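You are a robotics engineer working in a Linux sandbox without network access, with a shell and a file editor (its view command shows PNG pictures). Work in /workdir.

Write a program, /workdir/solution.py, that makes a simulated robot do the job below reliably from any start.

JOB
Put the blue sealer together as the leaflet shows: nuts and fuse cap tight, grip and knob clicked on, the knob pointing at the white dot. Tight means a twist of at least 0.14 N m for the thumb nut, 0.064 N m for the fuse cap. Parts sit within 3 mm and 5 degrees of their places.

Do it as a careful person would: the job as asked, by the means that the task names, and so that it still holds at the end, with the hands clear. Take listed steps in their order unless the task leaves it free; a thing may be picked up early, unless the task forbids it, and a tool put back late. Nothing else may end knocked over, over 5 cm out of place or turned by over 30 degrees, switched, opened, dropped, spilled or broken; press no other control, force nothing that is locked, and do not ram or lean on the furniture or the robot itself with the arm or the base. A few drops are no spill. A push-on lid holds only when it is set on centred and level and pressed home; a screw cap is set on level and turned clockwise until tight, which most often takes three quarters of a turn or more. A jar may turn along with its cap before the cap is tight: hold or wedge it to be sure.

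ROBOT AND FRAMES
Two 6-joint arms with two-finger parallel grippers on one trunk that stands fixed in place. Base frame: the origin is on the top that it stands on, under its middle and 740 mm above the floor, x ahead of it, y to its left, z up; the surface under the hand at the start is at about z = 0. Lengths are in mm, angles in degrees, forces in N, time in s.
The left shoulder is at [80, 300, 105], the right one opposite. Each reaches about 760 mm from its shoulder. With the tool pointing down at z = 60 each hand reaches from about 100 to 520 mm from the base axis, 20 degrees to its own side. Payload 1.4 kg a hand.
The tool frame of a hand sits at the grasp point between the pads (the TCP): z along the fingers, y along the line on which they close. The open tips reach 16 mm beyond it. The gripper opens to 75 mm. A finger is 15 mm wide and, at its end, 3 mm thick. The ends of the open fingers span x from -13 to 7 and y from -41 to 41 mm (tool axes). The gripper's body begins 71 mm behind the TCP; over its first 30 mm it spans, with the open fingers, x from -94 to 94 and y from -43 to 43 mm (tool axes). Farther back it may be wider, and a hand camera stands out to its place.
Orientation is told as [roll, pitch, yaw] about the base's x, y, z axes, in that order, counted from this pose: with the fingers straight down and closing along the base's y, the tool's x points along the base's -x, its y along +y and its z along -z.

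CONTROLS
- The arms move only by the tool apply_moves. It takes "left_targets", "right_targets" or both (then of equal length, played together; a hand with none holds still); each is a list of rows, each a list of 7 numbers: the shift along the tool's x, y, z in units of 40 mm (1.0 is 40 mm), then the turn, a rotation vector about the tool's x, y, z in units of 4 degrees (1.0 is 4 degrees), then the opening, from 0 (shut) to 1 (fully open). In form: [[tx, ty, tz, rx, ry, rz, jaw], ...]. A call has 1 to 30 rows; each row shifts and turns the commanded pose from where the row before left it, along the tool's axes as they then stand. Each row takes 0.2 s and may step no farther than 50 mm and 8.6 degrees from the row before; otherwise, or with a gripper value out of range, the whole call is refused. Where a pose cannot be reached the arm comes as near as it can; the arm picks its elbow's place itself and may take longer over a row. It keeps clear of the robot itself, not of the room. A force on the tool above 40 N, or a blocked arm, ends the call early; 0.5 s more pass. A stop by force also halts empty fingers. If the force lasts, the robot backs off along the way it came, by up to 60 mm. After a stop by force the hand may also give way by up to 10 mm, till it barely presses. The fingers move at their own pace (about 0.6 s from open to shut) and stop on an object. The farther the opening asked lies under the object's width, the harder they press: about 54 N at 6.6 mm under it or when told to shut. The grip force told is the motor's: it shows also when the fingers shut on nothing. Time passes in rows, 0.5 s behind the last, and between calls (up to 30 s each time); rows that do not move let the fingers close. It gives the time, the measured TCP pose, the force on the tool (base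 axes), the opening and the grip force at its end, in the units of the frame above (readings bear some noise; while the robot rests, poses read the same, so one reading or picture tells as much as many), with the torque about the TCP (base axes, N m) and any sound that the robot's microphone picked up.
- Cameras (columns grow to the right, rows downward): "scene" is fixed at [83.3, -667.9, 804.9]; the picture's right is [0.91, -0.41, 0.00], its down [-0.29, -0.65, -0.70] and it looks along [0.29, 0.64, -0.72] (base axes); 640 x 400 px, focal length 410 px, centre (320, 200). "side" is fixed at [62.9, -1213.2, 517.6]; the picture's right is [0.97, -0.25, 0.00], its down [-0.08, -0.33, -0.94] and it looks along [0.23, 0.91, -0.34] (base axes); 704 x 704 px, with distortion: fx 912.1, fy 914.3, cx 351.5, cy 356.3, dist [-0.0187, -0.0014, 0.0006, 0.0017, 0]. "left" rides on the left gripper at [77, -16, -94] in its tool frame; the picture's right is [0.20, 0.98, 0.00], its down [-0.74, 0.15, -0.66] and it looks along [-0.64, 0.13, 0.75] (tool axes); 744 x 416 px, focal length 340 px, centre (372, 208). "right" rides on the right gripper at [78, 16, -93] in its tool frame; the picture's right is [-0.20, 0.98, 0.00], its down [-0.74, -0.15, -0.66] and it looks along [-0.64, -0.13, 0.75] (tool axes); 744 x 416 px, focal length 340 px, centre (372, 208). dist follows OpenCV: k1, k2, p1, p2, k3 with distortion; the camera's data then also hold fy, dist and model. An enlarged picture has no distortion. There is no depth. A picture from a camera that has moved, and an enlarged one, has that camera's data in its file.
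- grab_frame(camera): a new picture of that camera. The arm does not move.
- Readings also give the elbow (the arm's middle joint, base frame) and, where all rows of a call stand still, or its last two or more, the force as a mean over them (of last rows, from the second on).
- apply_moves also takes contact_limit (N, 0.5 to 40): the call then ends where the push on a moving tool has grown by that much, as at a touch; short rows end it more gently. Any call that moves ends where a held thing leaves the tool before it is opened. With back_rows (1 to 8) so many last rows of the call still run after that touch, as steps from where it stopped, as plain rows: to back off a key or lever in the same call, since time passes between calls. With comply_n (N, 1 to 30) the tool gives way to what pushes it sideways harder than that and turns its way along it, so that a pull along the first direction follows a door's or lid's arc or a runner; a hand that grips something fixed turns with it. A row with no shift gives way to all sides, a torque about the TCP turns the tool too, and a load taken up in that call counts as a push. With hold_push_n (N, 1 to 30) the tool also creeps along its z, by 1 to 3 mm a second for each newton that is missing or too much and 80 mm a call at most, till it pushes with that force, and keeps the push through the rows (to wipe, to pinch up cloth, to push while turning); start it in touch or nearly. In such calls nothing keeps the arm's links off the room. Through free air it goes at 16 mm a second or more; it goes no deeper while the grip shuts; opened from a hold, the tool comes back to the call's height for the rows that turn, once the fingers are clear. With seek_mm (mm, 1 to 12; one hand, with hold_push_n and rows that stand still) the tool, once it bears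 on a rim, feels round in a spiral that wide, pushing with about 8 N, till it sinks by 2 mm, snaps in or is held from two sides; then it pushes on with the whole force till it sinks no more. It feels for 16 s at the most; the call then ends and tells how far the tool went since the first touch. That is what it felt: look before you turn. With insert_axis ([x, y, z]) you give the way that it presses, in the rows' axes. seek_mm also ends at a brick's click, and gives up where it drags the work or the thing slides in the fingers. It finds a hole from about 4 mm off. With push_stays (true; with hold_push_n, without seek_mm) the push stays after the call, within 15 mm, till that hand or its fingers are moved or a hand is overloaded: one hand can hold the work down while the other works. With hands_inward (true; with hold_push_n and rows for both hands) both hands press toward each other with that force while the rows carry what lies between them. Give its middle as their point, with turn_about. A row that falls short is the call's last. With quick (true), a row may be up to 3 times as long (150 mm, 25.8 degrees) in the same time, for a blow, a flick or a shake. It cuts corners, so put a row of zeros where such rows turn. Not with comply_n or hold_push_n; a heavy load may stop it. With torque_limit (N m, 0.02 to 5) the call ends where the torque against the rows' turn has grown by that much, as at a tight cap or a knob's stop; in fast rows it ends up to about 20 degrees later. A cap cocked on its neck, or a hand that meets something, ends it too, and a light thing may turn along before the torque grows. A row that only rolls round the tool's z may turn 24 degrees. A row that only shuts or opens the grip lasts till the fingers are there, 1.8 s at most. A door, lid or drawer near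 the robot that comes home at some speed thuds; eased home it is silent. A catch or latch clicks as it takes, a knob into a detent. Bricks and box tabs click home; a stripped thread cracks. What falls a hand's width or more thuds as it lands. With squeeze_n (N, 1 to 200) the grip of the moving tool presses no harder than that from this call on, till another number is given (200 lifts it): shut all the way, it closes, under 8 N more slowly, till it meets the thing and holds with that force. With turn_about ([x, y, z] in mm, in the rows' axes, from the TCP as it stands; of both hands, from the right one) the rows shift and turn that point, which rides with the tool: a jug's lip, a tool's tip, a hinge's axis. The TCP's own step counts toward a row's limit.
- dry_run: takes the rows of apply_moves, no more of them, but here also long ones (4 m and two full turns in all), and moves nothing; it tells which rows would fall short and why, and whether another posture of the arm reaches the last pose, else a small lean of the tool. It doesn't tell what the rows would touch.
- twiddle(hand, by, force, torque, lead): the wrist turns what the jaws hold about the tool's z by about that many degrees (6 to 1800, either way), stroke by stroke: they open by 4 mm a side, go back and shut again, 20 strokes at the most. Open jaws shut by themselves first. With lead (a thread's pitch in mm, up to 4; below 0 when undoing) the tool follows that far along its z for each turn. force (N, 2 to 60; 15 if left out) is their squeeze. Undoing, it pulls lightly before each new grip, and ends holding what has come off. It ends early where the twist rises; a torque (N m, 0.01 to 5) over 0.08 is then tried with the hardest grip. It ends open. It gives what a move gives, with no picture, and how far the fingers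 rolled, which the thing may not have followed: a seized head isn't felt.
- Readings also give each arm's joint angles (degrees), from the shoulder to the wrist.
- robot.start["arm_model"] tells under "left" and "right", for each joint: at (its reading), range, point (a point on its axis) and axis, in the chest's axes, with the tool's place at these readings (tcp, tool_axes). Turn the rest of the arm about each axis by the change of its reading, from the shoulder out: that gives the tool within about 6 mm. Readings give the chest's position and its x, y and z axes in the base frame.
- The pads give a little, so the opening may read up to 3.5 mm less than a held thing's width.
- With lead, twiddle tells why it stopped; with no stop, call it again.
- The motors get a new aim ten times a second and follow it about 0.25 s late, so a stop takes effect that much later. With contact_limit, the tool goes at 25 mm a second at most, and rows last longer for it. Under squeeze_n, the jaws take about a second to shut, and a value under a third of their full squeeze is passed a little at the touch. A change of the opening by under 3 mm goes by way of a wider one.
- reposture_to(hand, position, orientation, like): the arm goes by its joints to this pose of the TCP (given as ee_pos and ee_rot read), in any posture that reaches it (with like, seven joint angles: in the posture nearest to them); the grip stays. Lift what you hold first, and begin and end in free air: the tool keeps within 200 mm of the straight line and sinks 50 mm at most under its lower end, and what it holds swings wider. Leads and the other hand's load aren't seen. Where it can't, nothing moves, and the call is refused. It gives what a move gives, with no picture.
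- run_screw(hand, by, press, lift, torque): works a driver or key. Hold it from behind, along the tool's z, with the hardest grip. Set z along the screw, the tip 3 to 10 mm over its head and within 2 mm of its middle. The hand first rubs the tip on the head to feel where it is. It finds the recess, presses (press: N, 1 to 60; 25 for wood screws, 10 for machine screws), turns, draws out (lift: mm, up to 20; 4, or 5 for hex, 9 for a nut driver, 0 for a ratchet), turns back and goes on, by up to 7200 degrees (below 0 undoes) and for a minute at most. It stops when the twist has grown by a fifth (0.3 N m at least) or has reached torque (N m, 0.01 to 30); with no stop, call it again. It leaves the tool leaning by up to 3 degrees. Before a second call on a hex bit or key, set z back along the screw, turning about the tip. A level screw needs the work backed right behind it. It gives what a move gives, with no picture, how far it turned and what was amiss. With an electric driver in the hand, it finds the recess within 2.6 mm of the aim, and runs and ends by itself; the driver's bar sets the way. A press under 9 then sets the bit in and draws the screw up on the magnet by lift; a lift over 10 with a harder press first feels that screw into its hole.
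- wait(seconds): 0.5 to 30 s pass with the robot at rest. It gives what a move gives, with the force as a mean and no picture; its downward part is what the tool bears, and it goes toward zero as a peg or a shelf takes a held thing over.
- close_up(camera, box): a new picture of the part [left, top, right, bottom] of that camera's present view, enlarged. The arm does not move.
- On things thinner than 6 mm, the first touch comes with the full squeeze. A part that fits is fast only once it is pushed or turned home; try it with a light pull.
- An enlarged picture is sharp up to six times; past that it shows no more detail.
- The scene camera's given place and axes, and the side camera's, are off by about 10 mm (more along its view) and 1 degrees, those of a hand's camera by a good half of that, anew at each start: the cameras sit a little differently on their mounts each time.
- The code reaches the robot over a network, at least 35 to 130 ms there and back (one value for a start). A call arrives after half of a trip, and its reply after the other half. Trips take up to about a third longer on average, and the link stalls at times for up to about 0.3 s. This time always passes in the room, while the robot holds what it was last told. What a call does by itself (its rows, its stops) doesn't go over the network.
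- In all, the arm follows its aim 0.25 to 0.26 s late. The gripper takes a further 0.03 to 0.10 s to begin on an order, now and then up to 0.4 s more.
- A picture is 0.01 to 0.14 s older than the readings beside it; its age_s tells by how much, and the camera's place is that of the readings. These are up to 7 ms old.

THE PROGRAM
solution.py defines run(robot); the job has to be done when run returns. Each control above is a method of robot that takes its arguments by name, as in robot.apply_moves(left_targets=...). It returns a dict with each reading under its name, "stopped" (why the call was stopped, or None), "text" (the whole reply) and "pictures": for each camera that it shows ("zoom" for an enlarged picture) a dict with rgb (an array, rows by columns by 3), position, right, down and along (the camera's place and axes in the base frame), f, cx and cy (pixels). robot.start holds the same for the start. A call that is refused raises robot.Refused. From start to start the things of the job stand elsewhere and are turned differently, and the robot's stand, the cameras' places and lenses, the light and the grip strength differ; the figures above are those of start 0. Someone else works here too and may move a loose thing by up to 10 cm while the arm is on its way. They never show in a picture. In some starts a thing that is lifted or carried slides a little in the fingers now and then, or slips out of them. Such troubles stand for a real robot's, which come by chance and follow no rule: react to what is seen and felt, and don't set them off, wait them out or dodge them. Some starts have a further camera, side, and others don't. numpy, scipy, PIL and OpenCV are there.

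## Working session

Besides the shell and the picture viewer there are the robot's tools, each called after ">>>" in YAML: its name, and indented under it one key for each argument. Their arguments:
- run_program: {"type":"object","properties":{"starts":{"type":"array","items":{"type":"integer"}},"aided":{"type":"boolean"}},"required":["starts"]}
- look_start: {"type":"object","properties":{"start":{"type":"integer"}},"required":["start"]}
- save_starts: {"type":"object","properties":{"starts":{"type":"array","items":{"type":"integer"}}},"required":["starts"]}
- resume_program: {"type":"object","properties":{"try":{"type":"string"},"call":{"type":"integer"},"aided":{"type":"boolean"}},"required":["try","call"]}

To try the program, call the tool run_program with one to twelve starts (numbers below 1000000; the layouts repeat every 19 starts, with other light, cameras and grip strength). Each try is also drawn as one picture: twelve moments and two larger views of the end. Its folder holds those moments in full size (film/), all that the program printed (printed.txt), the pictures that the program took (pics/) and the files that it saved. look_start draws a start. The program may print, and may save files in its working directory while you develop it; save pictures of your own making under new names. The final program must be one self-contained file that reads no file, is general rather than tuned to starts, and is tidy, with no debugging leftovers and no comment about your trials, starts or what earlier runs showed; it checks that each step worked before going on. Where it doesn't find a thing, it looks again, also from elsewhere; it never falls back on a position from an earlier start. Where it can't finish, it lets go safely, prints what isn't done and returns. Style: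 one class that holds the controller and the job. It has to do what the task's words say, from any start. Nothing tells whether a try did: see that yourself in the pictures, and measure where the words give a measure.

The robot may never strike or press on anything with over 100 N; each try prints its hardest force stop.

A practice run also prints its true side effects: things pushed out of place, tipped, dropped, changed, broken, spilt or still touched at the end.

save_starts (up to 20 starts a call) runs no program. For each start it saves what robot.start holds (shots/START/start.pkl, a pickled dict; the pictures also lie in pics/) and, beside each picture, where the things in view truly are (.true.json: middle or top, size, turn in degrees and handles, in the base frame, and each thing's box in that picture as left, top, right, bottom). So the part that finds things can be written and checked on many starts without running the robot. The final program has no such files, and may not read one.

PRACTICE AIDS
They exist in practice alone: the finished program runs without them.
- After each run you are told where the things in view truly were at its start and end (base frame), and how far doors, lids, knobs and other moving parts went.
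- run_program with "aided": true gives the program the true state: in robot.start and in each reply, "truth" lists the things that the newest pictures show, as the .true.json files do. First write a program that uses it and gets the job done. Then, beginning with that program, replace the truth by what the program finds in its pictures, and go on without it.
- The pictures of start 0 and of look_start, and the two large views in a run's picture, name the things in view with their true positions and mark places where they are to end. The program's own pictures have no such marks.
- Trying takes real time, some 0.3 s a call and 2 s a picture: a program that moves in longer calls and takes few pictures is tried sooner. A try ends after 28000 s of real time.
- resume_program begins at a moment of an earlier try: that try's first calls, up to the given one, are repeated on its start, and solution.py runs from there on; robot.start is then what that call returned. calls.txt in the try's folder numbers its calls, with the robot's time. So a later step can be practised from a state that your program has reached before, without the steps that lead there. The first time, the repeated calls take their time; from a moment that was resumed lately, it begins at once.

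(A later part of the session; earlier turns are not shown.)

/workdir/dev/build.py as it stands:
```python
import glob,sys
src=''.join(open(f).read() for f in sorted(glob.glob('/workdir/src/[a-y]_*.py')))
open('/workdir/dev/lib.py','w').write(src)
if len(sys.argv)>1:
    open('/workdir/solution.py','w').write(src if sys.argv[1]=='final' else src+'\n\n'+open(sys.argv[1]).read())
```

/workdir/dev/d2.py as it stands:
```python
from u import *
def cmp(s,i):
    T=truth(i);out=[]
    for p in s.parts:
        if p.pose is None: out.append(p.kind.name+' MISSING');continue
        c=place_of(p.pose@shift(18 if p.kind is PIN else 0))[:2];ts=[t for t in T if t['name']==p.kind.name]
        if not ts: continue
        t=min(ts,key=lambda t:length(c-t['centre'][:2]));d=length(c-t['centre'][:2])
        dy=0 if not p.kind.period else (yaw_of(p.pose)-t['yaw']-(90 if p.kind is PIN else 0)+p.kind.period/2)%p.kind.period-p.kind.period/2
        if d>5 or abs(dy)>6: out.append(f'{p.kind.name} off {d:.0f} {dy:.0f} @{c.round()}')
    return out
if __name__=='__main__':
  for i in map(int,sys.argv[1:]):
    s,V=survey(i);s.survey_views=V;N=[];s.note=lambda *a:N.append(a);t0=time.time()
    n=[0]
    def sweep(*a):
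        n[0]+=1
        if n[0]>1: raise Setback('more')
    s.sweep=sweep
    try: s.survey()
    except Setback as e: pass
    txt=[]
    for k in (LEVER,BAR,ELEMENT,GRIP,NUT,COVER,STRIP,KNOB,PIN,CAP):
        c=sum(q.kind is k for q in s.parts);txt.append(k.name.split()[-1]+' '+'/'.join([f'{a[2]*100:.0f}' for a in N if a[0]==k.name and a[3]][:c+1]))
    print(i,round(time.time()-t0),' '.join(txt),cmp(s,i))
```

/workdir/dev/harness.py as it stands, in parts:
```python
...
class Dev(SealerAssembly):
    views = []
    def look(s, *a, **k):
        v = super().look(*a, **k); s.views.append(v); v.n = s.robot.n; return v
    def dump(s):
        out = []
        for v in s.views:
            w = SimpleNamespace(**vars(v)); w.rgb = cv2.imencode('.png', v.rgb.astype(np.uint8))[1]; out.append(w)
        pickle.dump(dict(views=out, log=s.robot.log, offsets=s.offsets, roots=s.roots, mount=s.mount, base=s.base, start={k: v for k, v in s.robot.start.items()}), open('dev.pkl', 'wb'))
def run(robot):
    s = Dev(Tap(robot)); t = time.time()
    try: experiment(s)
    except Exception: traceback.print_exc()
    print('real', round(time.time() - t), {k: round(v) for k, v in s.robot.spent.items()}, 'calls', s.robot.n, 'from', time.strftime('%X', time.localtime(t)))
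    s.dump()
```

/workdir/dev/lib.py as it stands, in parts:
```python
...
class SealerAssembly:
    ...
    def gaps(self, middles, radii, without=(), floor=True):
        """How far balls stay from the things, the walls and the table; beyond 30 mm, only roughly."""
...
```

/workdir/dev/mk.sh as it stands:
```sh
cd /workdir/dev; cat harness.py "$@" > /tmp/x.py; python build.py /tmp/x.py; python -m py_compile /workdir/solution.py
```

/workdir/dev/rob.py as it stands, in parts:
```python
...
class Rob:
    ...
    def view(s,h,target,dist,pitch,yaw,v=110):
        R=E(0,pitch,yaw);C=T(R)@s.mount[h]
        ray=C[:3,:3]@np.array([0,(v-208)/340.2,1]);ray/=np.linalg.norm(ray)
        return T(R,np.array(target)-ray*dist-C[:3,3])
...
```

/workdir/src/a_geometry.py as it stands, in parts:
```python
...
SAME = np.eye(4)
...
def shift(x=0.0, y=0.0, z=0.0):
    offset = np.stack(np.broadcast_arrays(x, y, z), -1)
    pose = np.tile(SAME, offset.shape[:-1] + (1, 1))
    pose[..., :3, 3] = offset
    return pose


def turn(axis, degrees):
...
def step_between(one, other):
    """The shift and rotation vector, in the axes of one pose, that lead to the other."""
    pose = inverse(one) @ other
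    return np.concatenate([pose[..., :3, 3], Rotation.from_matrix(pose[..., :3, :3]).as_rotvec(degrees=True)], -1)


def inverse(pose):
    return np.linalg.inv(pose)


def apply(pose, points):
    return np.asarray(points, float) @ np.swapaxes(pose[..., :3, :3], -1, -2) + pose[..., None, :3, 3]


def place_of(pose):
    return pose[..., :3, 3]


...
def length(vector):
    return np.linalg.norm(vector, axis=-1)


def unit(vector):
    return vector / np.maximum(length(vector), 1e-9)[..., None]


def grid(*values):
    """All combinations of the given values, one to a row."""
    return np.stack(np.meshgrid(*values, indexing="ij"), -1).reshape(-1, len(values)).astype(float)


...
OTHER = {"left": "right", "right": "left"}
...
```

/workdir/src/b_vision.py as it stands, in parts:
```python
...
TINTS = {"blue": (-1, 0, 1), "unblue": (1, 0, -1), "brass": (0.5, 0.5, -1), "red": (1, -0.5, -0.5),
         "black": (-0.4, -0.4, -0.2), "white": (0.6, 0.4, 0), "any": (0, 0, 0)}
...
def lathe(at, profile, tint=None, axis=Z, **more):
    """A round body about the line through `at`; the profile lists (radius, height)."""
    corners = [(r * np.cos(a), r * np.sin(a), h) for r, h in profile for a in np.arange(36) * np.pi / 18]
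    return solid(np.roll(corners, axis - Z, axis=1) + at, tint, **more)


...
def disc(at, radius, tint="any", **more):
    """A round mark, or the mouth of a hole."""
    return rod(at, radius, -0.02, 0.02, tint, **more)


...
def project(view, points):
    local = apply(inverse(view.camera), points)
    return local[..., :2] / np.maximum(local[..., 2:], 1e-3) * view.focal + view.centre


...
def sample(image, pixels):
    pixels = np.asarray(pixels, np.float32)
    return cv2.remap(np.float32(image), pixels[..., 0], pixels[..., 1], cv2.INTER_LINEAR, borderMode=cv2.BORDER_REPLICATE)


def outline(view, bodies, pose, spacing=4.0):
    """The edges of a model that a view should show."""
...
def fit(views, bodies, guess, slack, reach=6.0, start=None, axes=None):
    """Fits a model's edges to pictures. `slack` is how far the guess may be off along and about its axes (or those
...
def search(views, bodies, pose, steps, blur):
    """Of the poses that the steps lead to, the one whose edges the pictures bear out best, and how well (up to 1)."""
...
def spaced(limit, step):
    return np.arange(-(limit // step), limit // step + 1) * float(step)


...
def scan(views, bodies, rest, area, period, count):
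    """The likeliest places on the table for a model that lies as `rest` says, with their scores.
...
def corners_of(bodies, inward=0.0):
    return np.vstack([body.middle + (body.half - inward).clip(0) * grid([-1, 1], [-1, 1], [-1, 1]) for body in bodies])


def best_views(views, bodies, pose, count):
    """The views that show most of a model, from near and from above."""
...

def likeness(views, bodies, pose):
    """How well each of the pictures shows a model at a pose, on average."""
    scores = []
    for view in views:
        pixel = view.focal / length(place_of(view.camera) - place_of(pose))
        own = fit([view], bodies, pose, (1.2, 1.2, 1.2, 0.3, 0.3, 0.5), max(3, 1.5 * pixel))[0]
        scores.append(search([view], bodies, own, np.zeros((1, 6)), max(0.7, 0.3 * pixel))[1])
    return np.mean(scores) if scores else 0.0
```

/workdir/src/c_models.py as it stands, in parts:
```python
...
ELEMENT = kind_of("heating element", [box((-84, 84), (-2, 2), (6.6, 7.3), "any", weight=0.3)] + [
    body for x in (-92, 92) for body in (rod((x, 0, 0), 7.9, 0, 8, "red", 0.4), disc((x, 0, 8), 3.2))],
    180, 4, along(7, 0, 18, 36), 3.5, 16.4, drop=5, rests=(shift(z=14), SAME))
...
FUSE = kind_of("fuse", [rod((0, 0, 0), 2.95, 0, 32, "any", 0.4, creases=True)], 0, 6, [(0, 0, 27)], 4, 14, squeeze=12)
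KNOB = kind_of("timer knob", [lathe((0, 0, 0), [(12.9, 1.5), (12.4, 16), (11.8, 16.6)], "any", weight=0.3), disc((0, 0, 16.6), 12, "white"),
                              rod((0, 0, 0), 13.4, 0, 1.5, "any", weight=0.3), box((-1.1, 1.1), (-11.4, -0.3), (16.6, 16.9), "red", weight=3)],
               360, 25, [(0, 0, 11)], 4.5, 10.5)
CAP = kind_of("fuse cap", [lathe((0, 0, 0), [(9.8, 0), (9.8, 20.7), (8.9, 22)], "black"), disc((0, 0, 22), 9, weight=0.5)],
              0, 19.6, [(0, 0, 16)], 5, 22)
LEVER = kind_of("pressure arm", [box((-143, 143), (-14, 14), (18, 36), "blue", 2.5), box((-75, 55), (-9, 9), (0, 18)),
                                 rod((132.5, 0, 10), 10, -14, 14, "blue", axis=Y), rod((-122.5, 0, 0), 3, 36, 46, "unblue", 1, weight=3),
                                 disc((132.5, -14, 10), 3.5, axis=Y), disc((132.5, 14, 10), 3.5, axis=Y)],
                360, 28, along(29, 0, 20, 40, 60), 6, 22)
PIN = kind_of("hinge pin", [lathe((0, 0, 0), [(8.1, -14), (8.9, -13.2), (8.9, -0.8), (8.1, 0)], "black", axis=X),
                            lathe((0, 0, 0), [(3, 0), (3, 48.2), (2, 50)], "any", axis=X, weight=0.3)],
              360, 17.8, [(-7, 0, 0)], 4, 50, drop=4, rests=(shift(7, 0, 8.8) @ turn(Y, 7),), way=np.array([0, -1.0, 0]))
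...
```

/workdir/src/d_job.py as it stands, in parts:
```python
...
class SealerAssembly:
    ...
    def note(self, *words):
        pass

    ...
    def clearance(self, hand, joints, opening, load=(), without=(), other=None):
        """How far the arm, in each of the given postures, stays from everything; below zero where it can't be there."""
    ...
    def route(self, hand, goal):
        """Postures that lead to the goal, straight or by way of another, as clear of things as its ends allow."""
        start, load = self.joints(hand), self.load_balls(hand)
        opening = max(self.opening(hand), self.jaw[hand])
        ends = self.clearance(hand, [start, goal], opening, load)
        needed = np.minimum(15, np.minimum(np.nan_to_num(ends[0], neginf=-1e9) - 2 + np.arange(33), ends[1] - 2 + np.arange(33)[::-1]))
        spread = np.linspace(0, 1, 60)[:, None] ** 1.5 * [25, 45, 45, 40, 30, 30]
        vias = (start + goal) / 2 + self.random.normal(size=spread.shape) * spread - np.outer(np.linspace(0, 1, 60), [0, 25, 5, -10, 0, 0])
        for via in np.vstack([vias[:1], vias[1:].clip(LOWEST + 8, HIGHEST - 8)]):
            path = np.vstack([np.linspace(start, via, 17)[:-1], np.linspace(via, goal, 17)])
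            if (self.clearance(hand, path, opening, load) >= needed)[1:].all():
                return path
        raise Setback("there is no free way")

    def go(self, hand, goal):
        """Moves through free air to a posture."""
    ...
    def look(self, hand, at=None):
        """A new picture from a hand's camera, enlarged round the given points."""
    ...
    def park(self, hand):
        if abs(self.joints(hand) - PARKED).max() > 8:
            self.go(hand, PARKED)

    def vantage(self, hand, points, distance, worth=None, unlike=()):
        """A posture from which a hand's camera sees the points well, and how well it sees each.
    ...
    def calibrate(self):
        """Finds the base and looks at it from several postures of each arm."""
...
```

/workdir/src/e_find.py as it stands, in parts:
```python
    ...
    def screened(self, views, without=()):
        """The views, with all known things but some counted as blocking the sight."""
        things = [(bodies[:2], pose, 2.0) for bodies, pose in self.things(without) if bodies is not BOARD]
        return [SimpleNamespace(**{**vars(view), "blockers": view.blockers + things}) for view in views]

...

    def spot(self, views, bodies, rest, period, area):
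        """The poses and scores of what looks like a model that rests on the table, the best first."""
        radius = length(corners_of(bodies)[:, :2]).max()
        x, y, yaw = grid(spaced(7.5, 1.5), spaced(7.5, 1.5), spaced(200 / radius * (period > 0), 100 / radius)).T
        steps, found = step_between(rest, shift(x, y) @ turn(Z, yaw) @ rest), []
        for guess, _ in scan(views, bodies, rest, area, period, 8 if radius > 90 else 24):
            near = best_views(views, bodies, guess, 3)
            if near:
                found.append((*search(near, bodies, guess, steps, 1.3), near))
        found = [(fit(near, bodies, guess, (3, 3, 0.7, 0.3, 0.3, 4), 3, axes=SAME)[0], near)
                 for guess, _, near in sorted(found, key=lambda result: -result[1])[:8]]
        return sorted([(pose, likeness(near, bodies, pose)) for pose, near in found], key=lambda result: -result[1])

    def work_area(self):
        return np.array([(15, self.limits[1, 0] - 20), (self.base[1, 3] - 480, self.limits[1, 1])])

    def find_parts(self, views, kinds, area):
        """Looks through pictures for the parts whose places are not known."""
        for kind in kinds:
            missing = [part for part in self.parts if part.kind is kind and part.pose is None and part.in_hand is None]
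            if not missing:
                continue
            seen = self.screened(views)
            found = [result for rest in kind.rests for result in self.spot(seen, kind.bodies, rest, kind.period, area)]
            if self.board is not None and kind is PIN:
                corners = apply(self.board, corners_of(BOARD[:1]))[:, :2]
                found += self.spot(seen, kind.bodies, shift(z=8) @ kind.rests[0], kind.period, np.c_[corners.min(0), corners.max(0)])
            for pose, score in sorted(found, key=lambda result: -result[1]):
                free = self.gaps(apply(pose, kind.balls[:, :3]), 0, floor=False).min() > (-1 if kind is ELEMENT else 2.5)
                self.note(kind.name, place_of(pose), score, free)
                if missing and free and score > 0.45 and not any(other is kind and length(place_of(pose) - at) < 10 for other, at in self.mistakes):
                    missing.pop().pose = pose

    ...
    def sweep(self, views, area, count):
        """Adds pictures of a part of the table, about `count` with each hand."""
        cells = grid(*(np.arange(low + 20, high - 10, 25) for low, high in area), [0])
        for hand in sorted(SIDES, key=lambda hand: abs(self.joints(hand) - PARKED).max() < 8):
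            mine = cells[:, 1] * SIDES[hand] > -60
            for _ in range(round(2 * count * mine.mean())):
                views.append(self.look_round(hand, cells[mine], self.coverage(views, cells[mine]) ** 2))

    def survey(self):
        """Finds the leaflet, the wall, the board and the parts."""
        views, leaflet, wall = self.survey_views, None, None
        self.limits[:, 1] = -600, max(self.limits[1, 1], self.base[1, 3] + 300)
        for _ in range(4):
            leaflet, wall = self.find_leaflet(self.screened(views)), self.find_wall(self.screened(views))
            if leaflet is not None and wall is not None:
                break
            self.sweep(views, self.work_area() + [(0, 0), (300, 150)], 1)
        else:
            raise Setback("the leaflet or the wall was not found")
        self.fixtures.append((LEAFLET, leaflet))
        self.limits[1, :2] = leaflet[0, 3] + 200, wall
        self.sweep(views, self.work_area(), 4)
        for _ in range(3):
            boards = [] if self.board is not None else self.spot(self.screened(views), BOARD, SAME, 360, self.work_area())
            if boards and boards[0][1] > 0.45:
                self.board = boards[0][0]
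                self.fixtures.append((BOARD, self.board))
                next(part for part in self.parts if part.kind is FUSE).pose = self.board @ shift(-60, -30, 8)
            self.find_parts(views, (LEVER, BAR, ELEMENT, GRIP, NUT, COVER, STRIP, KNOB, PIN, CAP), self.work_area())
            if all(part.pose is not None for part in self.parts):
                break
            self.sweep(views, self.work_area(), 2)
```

View /workdir/pics/s.png

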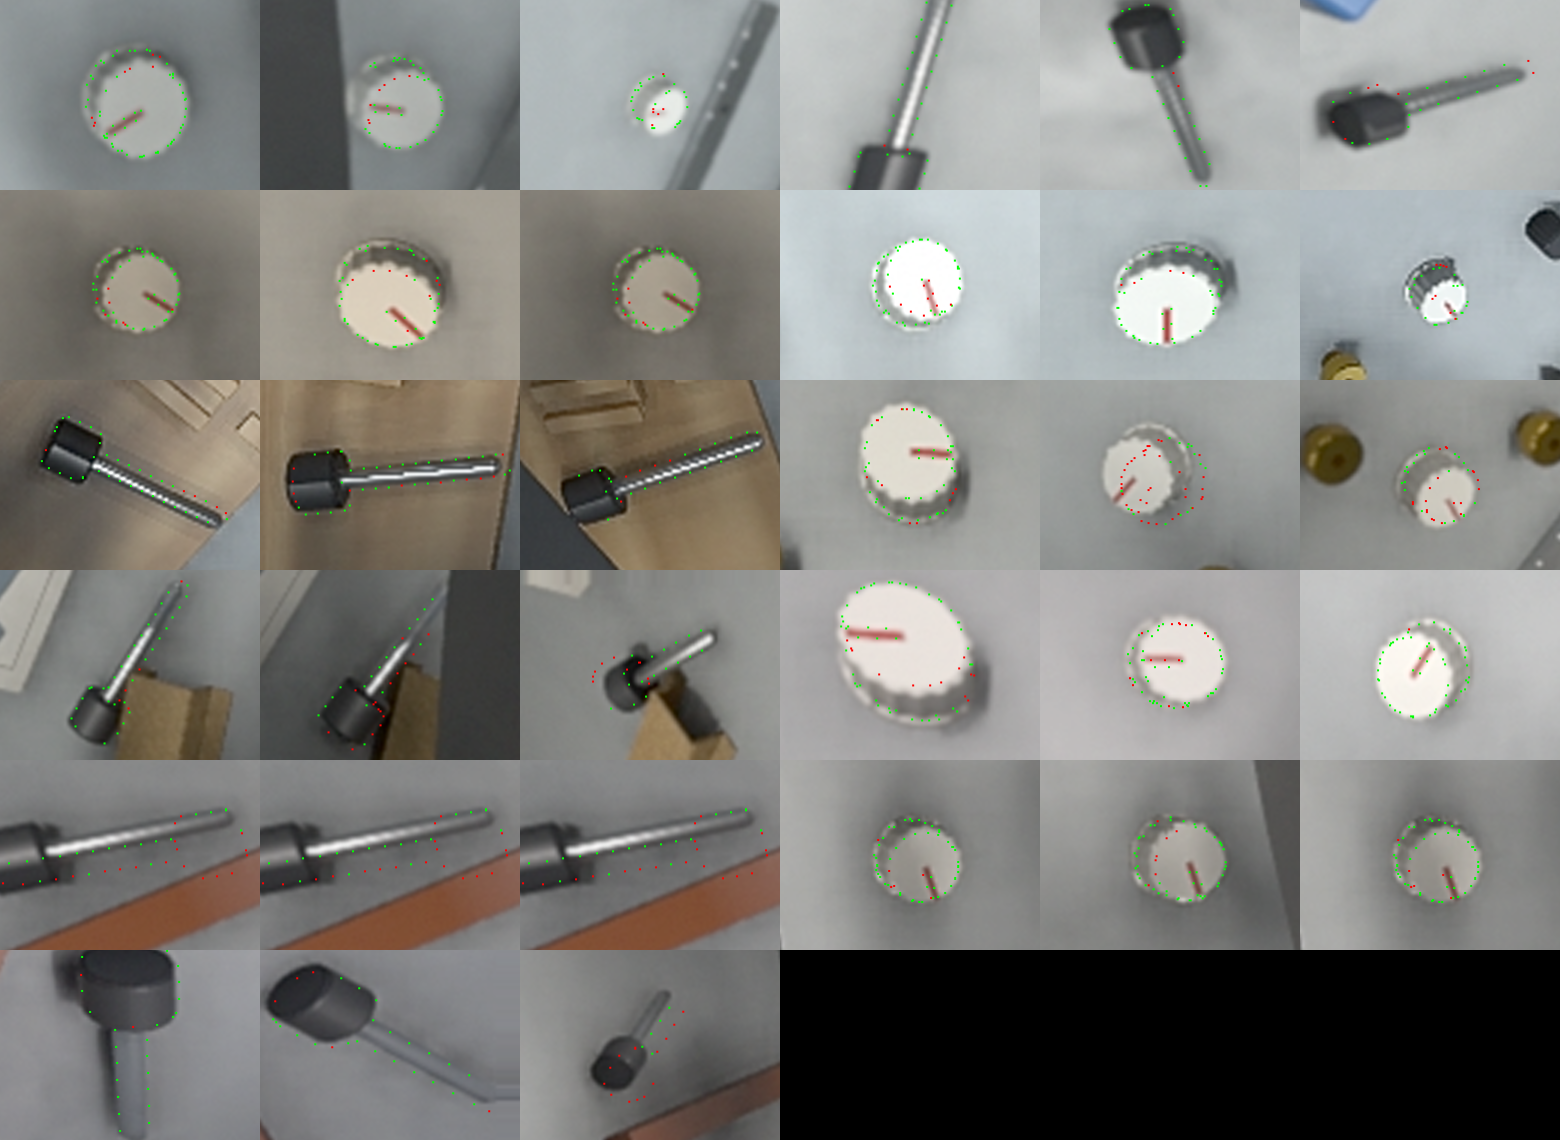

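```bash
cd /workdir/dev && export OMP_NUM_THREADS=1 && python - <<'E'
p='../src/b_vision.py';s=open(p).read()
a=s.index("def likeness(")
s=s[:a]+'''def likeness(view, bodies, pose):
    """How well a picture shows a model at a pose: its edges, its first body's tint and how much of it is in sight."""
    pixel = view.focal / length(place_of(view.camera) - place_of(pose))
    edges = outline(view, bodies, pose)
    rim = (edges.owner == 0) & edges.tints.any(1)
    tinted = 1.0
    if rim.any():
        inside, outside = (np.log(sample(view.rgb, (edges.pixels + mm * pixel * edges.normals)[None, rim])[0] + 8) for mm in (-3, 7))
        tinted = np.clip(np.median(((inside - outside) * edges.tints[rim]).sum(1)) / (0.3 if bodies[0].tint == "black" else 0.15), 0.4, 1)
    whole = outline(SimpleNamespace(**{**vars(view), "blockers": [], "centre": view.centre + 1000, "size": view.size + 2000}), bodies, pose)
    shown = min(1, edges.weights.sum() / (0.7 * whole.weights.sum() + 1e-9))
    return search([view], bodies, pose, np.zeros((1, 6)), max(0.7, 0.3 * pixel))[1] * tinted * shown
'''
open(p,'w').write(s)
p='../src/e_find.py';s=open(p).read()
a=s.index("    def spot(");b=s.index("    def work_area")
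s=s[:a]+'''    def spot(self, views, bodies, rest, period, area):
        """The poses and scores of what looks like a model that rests on the table, the best first."""
        radius = length(corners_of(bodies)[:, :2]).max()
        guesses = [guess for guess, _ in scan(views, bodies, rest, area, period, 6 if radius > 90 else 30)]
        if period == 360 and radius > 90:
            guesses += [guess @ turn(Z, 180) for guess in guesses]
        yaws = spaced(0 if period == 0 else 180 if radius < 25 else 300 / radius, 150 / radius)
        x, y, yaw = grid(spaced(7.5, 1.5), spaced(7.5, 1.5), yaws).T
        steps = step_between(rest, shift(x, y) @ turn(Z, yaw) @ rest)

        def mean(sightings):
            scores = sorted(score for score, _, _ in sightings)[-2:]
            return np.mean(scores) * (0.8 + 0.1 * len(scores)) if scores else 0

        def sighting(view, guess):
            pose = fit([view], bodies, guess, (3, 3, 1, 0.3, 0.3, 4), 3, axes=SAME)[0]
            return likeness(view, bodies, pose), pose, view

        found = [[(*search([view], bodies, guess, steps, 1.1)[::-1], view) for view in best_views(views, bodies, guess, 3)] for guess in guesses]
        found = [[sighting(view, guess) for _, guess, view in sightings] for sightings in sorted(found, key=mean)[-12:] if sightings]
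        return [(max(sightings, key=lambda seen: seen[0])[1], mean(sightings)) for sightings in sorted(found, key=mean)[::-1]]

'''+s[b:]
s=s.replace("free = self.gaps(apply(pose, kind.balls[:, :3]), 0, floor=False).min() > (-1 if kind is ELEMENT else 2.5)","free = self.gaps(apply(pose, kind.balls[[0, -1] if kind is ELEMENT else slice(None), :3]), 0, floor=False).min() > 2")
open(p,'w').write(s)
p='../src/c_models.py';s=open(p).read()
s=s.replace('''[lathe((0, 0, 0), [(12.9, 1.5), (12.4, 16), (11.8, 16.6)], "any", weight=0.3), disc((0, 0, 16.6), 12, "white"),''','''[lathe((0, 0, 0), [(12.9, 1.5), (12.6, 16), (12.2, 16.6)], "any", weight=0.3), disc((0, 0, 16.6), 12.4, "white"),''').replace('36, 46, "unblue", 1, weight=3)','36, 46, "unblue", 1, weight=6)')
open(p,'w').write(s)
E
python build.py; python d2.py 0 1 2 3 4 6 > /tmp/o1 & python d2.py 7 9 11 13 14 18 > /tmp/o2; wait; cat /tmp/o1 /tmp/o2
```

```text
0 38 arm 64/9 bar 80/44 element 73/45 grip 81/40 nut 88/87/86/51/28 cover 64/10 strip 64/61/42 knob 46/31 pin 90/67 cap 55/37 ['timer knob off 3 170 @[ 421. -276.]', 'fuse cap off 177 0 @[ 407. -390.]']
1 31 arm 75/9 bar 92/34 element 82/43 grip 65/37 nut 91/61/51/50/31 cover 79/15 strip 77/67/37 knob 77/21 pin 87/65 cap 91/45 ['timer knob off 2 8 @[391. -99.]']
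2 28 arm 79/9 bar 80/49 element 73/38 grip 66/33 nut 90/87/87/78/27 cover 83/14 strip 75/66/48 knob 42/21 pin 90/62 cap 91/54 ['clamp strip off 6 -0 @[ 403. -258.]', 'timer knob MISSING', 'pressure arm off 7 0 @[232.  58.]', 'hinge pin off 6 4 @[537. 227.]']
3 34 arm 73/7 bar 84/42 element 63/35 grip 74/50 nut 90/89/85/82/30 cover 59/31 strip 66/63/39 knob 42/27 pin 90/60 cap 91/50 ['timer knob MISSING', 'pressure arm off 2 -180 @[265. 298.]']
4 37 arm 76 bar 69/32 element 72/28 grip 61/50 nut 89/88/76/50/31 cover 80/16 strip 69/60/30 knob 40/21 pin 60/46 cap 84/40 ['timer knob MISSING', 'hinge pin off 141 -155 @[246. 133.]']
6 35 arm 56/9 bar 88/48 element 66/49 grip 59/56 nut 92/90/90/88/40 cover 47/35 strip 73/71/48 knob 66/25 pin 82/57 cap 91/47 ['strip cover off 820 -74 @[ 298. -470.]', 'timer knob off 3 14 @[ 357. -256.]', 'pressure arm off 3 180 @[153.  32.]', 'palm grip off 117 0 @[183. -95.]']
7 37 arm 66/12 bar 89/52 element 58/40 grip 86/43 nut 89/86/81/76/29 cover 15/12 strip 79/62/46 knob 64/7 pin 86/66 cap 90/57 ['strip cover MISSING', 'pressure arm off 1 180 @[191.  14.]', 'hinge pin off 10 -2 @[292. 362.]']
9 32 arm 70/9 bar 85/35 element 61/43 grip 99/45 nut 93/92/85/84/48 cover 80/7 strip 66/64/48 knob 43/10 pin 76/57 cap 88/40 ['heating element off 8 0 @[335. 621.]', 'thumb nut off 5 0 @[362. 103.]', 'strip cover off 8 0 @[448. 588.]', 'thumb nut off 6 0 @[314.  19.]', 'fuse off 8 0 @[266. 678.]', 'timer knob MISSING', 'palm grip off 5 0 @[251.  73.]']
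11 27 arm 67/8 bar 89/45 element 71/47 grip 51/35 nut 91/89/86/82/41 cover 74/12 strip 71/70/49 knob 43/24 pin 65/65 cap 87/61 ['heating element off 7 -3 @[338. 619.]', 'timer knob MISSING', 'hinge pin off 234 5 @[243. 358.]', 'palm grip off 309 0 @[237. 407.]']
13 35 arm 51/3 bar 90/43 element 78/39 grip 98/54 nut 94/90/90/88/25 cover 54/10 strip 75/69/29 knob 44/20 pin 84/55 cap 91/47 ['clamp strip off 6 -0 @[ 531. -224.]', 'timer knob MISSING', 'pressure arm off 7 -180 @[137.  41.]', 'hinge pin off 1 8 @[231. 362.]']
14 38 arm 89/19 bar 84/45 element 77/36 grip 89/45 nut 93/91/90/81/32 cover 72/13 strip 81/75/48 knob 43/30 pin 86/52 cap 90/53 ['timer knob MISSING', 'pressure arm off 2 180 @[187. 101.]']
18 31 arm 66 bar 85/47 element 78/30 grip 82/44 nut 91/89/86/45/26 cover 60/9 strip 91/77/37 knob 37/29 pin 88/62 cap 60/48 ['thumb nut MISSING', 'timer knob MISSING', 'fuse cap off 478 0 @[259. 194.]', 'hinge pin off 8 1 @[193. 309.]']
```

```bash
cd /workdir/dev && export OMP_NUM_THREADS=1 && python - <<'E'
p='../src/e_find.py';s=open(p).read()
s=s.replace("yaws = spaced(0 if period == 0 else 180 if radius < 25 else 300 / radius, 150 / radius)","yaws = spaced(300 / radius * (radius > 30), 150 / radius)")
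s=s.replace("            pose = fit([view], bodies, guess, (3, 3, 1,","            guess = pointed(view, guess) if bodies is KNOB.bodies else guess\n            pose = fit([view], bodies, guess, (3, 3, 1,")
s=s.replace("def find_parts(self, views, kinds, area):","def find_parts(self, views, kinds, area, least):").replace("score > 0.45 and not any","score > least and not any")
s=s.replace("""        for _ in range(3):
            boards""","""        for least in (0.6, 0.5, 0.4):
            boards""").replace("KNOB, PIN, CAP), self.work_area())","KNOB, CAP, PIN), self.work_area(), least)")
s=s.replace("""            self.sweep(views, self.work_area(), 2)
""","""            self.sweep(views, self.work_area(), 2)

    def refind(self, view, part, reach):
        \"\"\"The pose of a part that lies within `reach` of where it was, and how well the picture shows it.\"\"\"
        kind, pose = part.kind, part.pose
        view, = self.screened([view], [part])
        pixel = view.focal / length(place_of(view.camera) - place_of(pose))
        for size in (reach / 6, reach / 18):
            x, y, yaw = grid(spaced(6.1 * size, size), spaced(6.1 * size, size), spaced(4.1 * size * kind.long, size)).T
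            middle = shift(*place_of(pose))
            steps = step_between(pose, shift(x, y) @ middle @ turn(Z, yaw) @ inverse(middle) @ pose)
            pose = search([view], kind.bodies, pose, steps, max(1, 0.6 * size * pixel))[0]
        pose = pointed(view, pose) if kind is KNOB else pose
        pose = fit([view], kind.bodies, pose, (3, 3, 1.5, 0.4, 0.4, 4), max(4, 1.2 * pixel), axes=SAME)[0]
        return pose, likeness(view, kind.bodies, pose)

    def examine(self, part, hand):
        \"\"\"Has a close look at a part from above, to make sure of it and of how it lies.\"\"\"
        kind = part.kind
        points = apply(part.pose, grid(*np.linspace(kind.low - 6, kind.high + 6, 3).T))
        self.park(OTHER[hand])
        self.go(hand, self.vantage(hand, points, (190, 270))[0])
        view = self.look(hand, points + 12 * unit(points - points.mean(0)))
        view.part = self.parts.index(part)
        found = [self.refind(view, part, 12)]
        if kind is LEVER:
            part.pose = part.pose @ turn(Z, 180)
            found.append(self.refind(view, part, 12))
        part.pose, score = max(found, key=lambda result: result[1])
        view.pose = part.pose
        self.note("examined", kind.name, [result[1] for result in found])
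        return score
""")
open(p,'w').write(s)
p='../src/c_models.py';s=open(p).read()
s+='''

def pointed(view, pose):
    """The knob's pose, turned so that its pointer lies where a picture shows red."""
    poses = pose @ turn(Z, np.arange(0, 360, 4))
    colours = sample(view.rgb, project(view, apply(poses, grid([0], np.arange(-9, -3), [16.8]))))
    return poses[cv2.GaussianBlur((np.log(colours + 8) @ TINTS["red"]).mean(1), (1, 5), 0).argmax()]
'''
open(p,'w').write(s)
p='../src/d_job.py';s=open(p).read()
s=s.replace("ends = self.clearance(hand, [start, goal], opening, load)","ends = self.clearance(hand, np.array([start, goal]), opening, load)")
open(p,'w').write(s)
s=open('harness.py').read()
s=s.replace("    def dump(s):","    def note(s, *w): s.notes.append((s.robot.n, s.reply['time'], *w))\n    def dump(s):").replace("    views = []","    views = []; notes = []").replace("pickle.dump(dict(views=out,","pickle.dump(dict(notes=s.notes, fixtures=s.fixtures, limits=s.limits, parts=[(p.kind.name, p.pose) for p in s.parts], views=out,")
s=s.replace("    print('real', round(time.time() - t),","    print('sim', round(s.reply['time']), 'cpu', round(time.process_time()), 'real', round(time.time() - t),").replace(", 'from', time.strftime('%X', time.localtime(t))","")
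open('harness.py','w').write(s)
E
cat > x2.py <<'E'
def experiment(s):
    s.calibrate()
    s.survey()
    out=[]
    for hand in ('left','right'):
        for p in s.parts:
            if p.pose is None: out.append(p.kind.name+' MISSING');continue
            if (p.pose[1,3]>20)==(hand=='left'):
                try: out.append(f'{p.kind.name.split()[-1]} {s.examine(p,hand):.2f}')
                except Setback as e: out.append(f'{p.kind.name} {e}')
    print(len(s.survey_views),out)
E
sh mk.sh x2.py; python d2.py 0 2  > /tmp/o1 & python d2.py 13 18 > /tmp/o2; wait; cat /tmp/o1 /tmp/o2
```

```text
0 38 arm 64/9 bar 80/44 element 73/45 grip 81/40 nut 88/87/86/51/28 cover 64/10 strip 64/61/42 knob 73/39 pin 67/58 cap 71/55 ['thumb nut MISSING', 'fuse cap off 525 0 @[225. 160.]', 'hinge pin off 68 48 @[136. 142.]']
2 31 arm 79/9 bar 80/49 element 73/38 grip 66/33 nut 90/87/87/78/27 cover 83/14 strip 75/66/48 knob 75/29 pin 90/62 cap 91/63 ['clamp strip off 6 -0 @[ 403. -258.]', 'pressure arm off 7 0 @[232.  58.]', 'hinge pin off 6 4 @[537. 227.]']
13 39 arm 51/42 bar 90/43 element 78/46 grip 98/40 nut 94/90/90/88/25 cover 54/26 strip 75/69/59 knob 51/29 pin 84/59 cap 91/67 ['strip cover MISSING', 'clamp strip off 6 -0 @[ 531. -224.]', 'timer knob MISSING', 'pressure arm MISSING', 'hinge pin off 1 8 @[231. 362.]']
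18 28 arm 66 bar 85/47 element 78/30 grip 82/44 nut 91/89/86/45/26 cover 60/9 strip 91/77/48 knob 75/31 pin 88/62 cap 60/54 ['thumb nut MISSING', 'strip cover MISSING', 'fuse cap MISSING', 'hinge pin off 8 1 @[193. 309.]']
```

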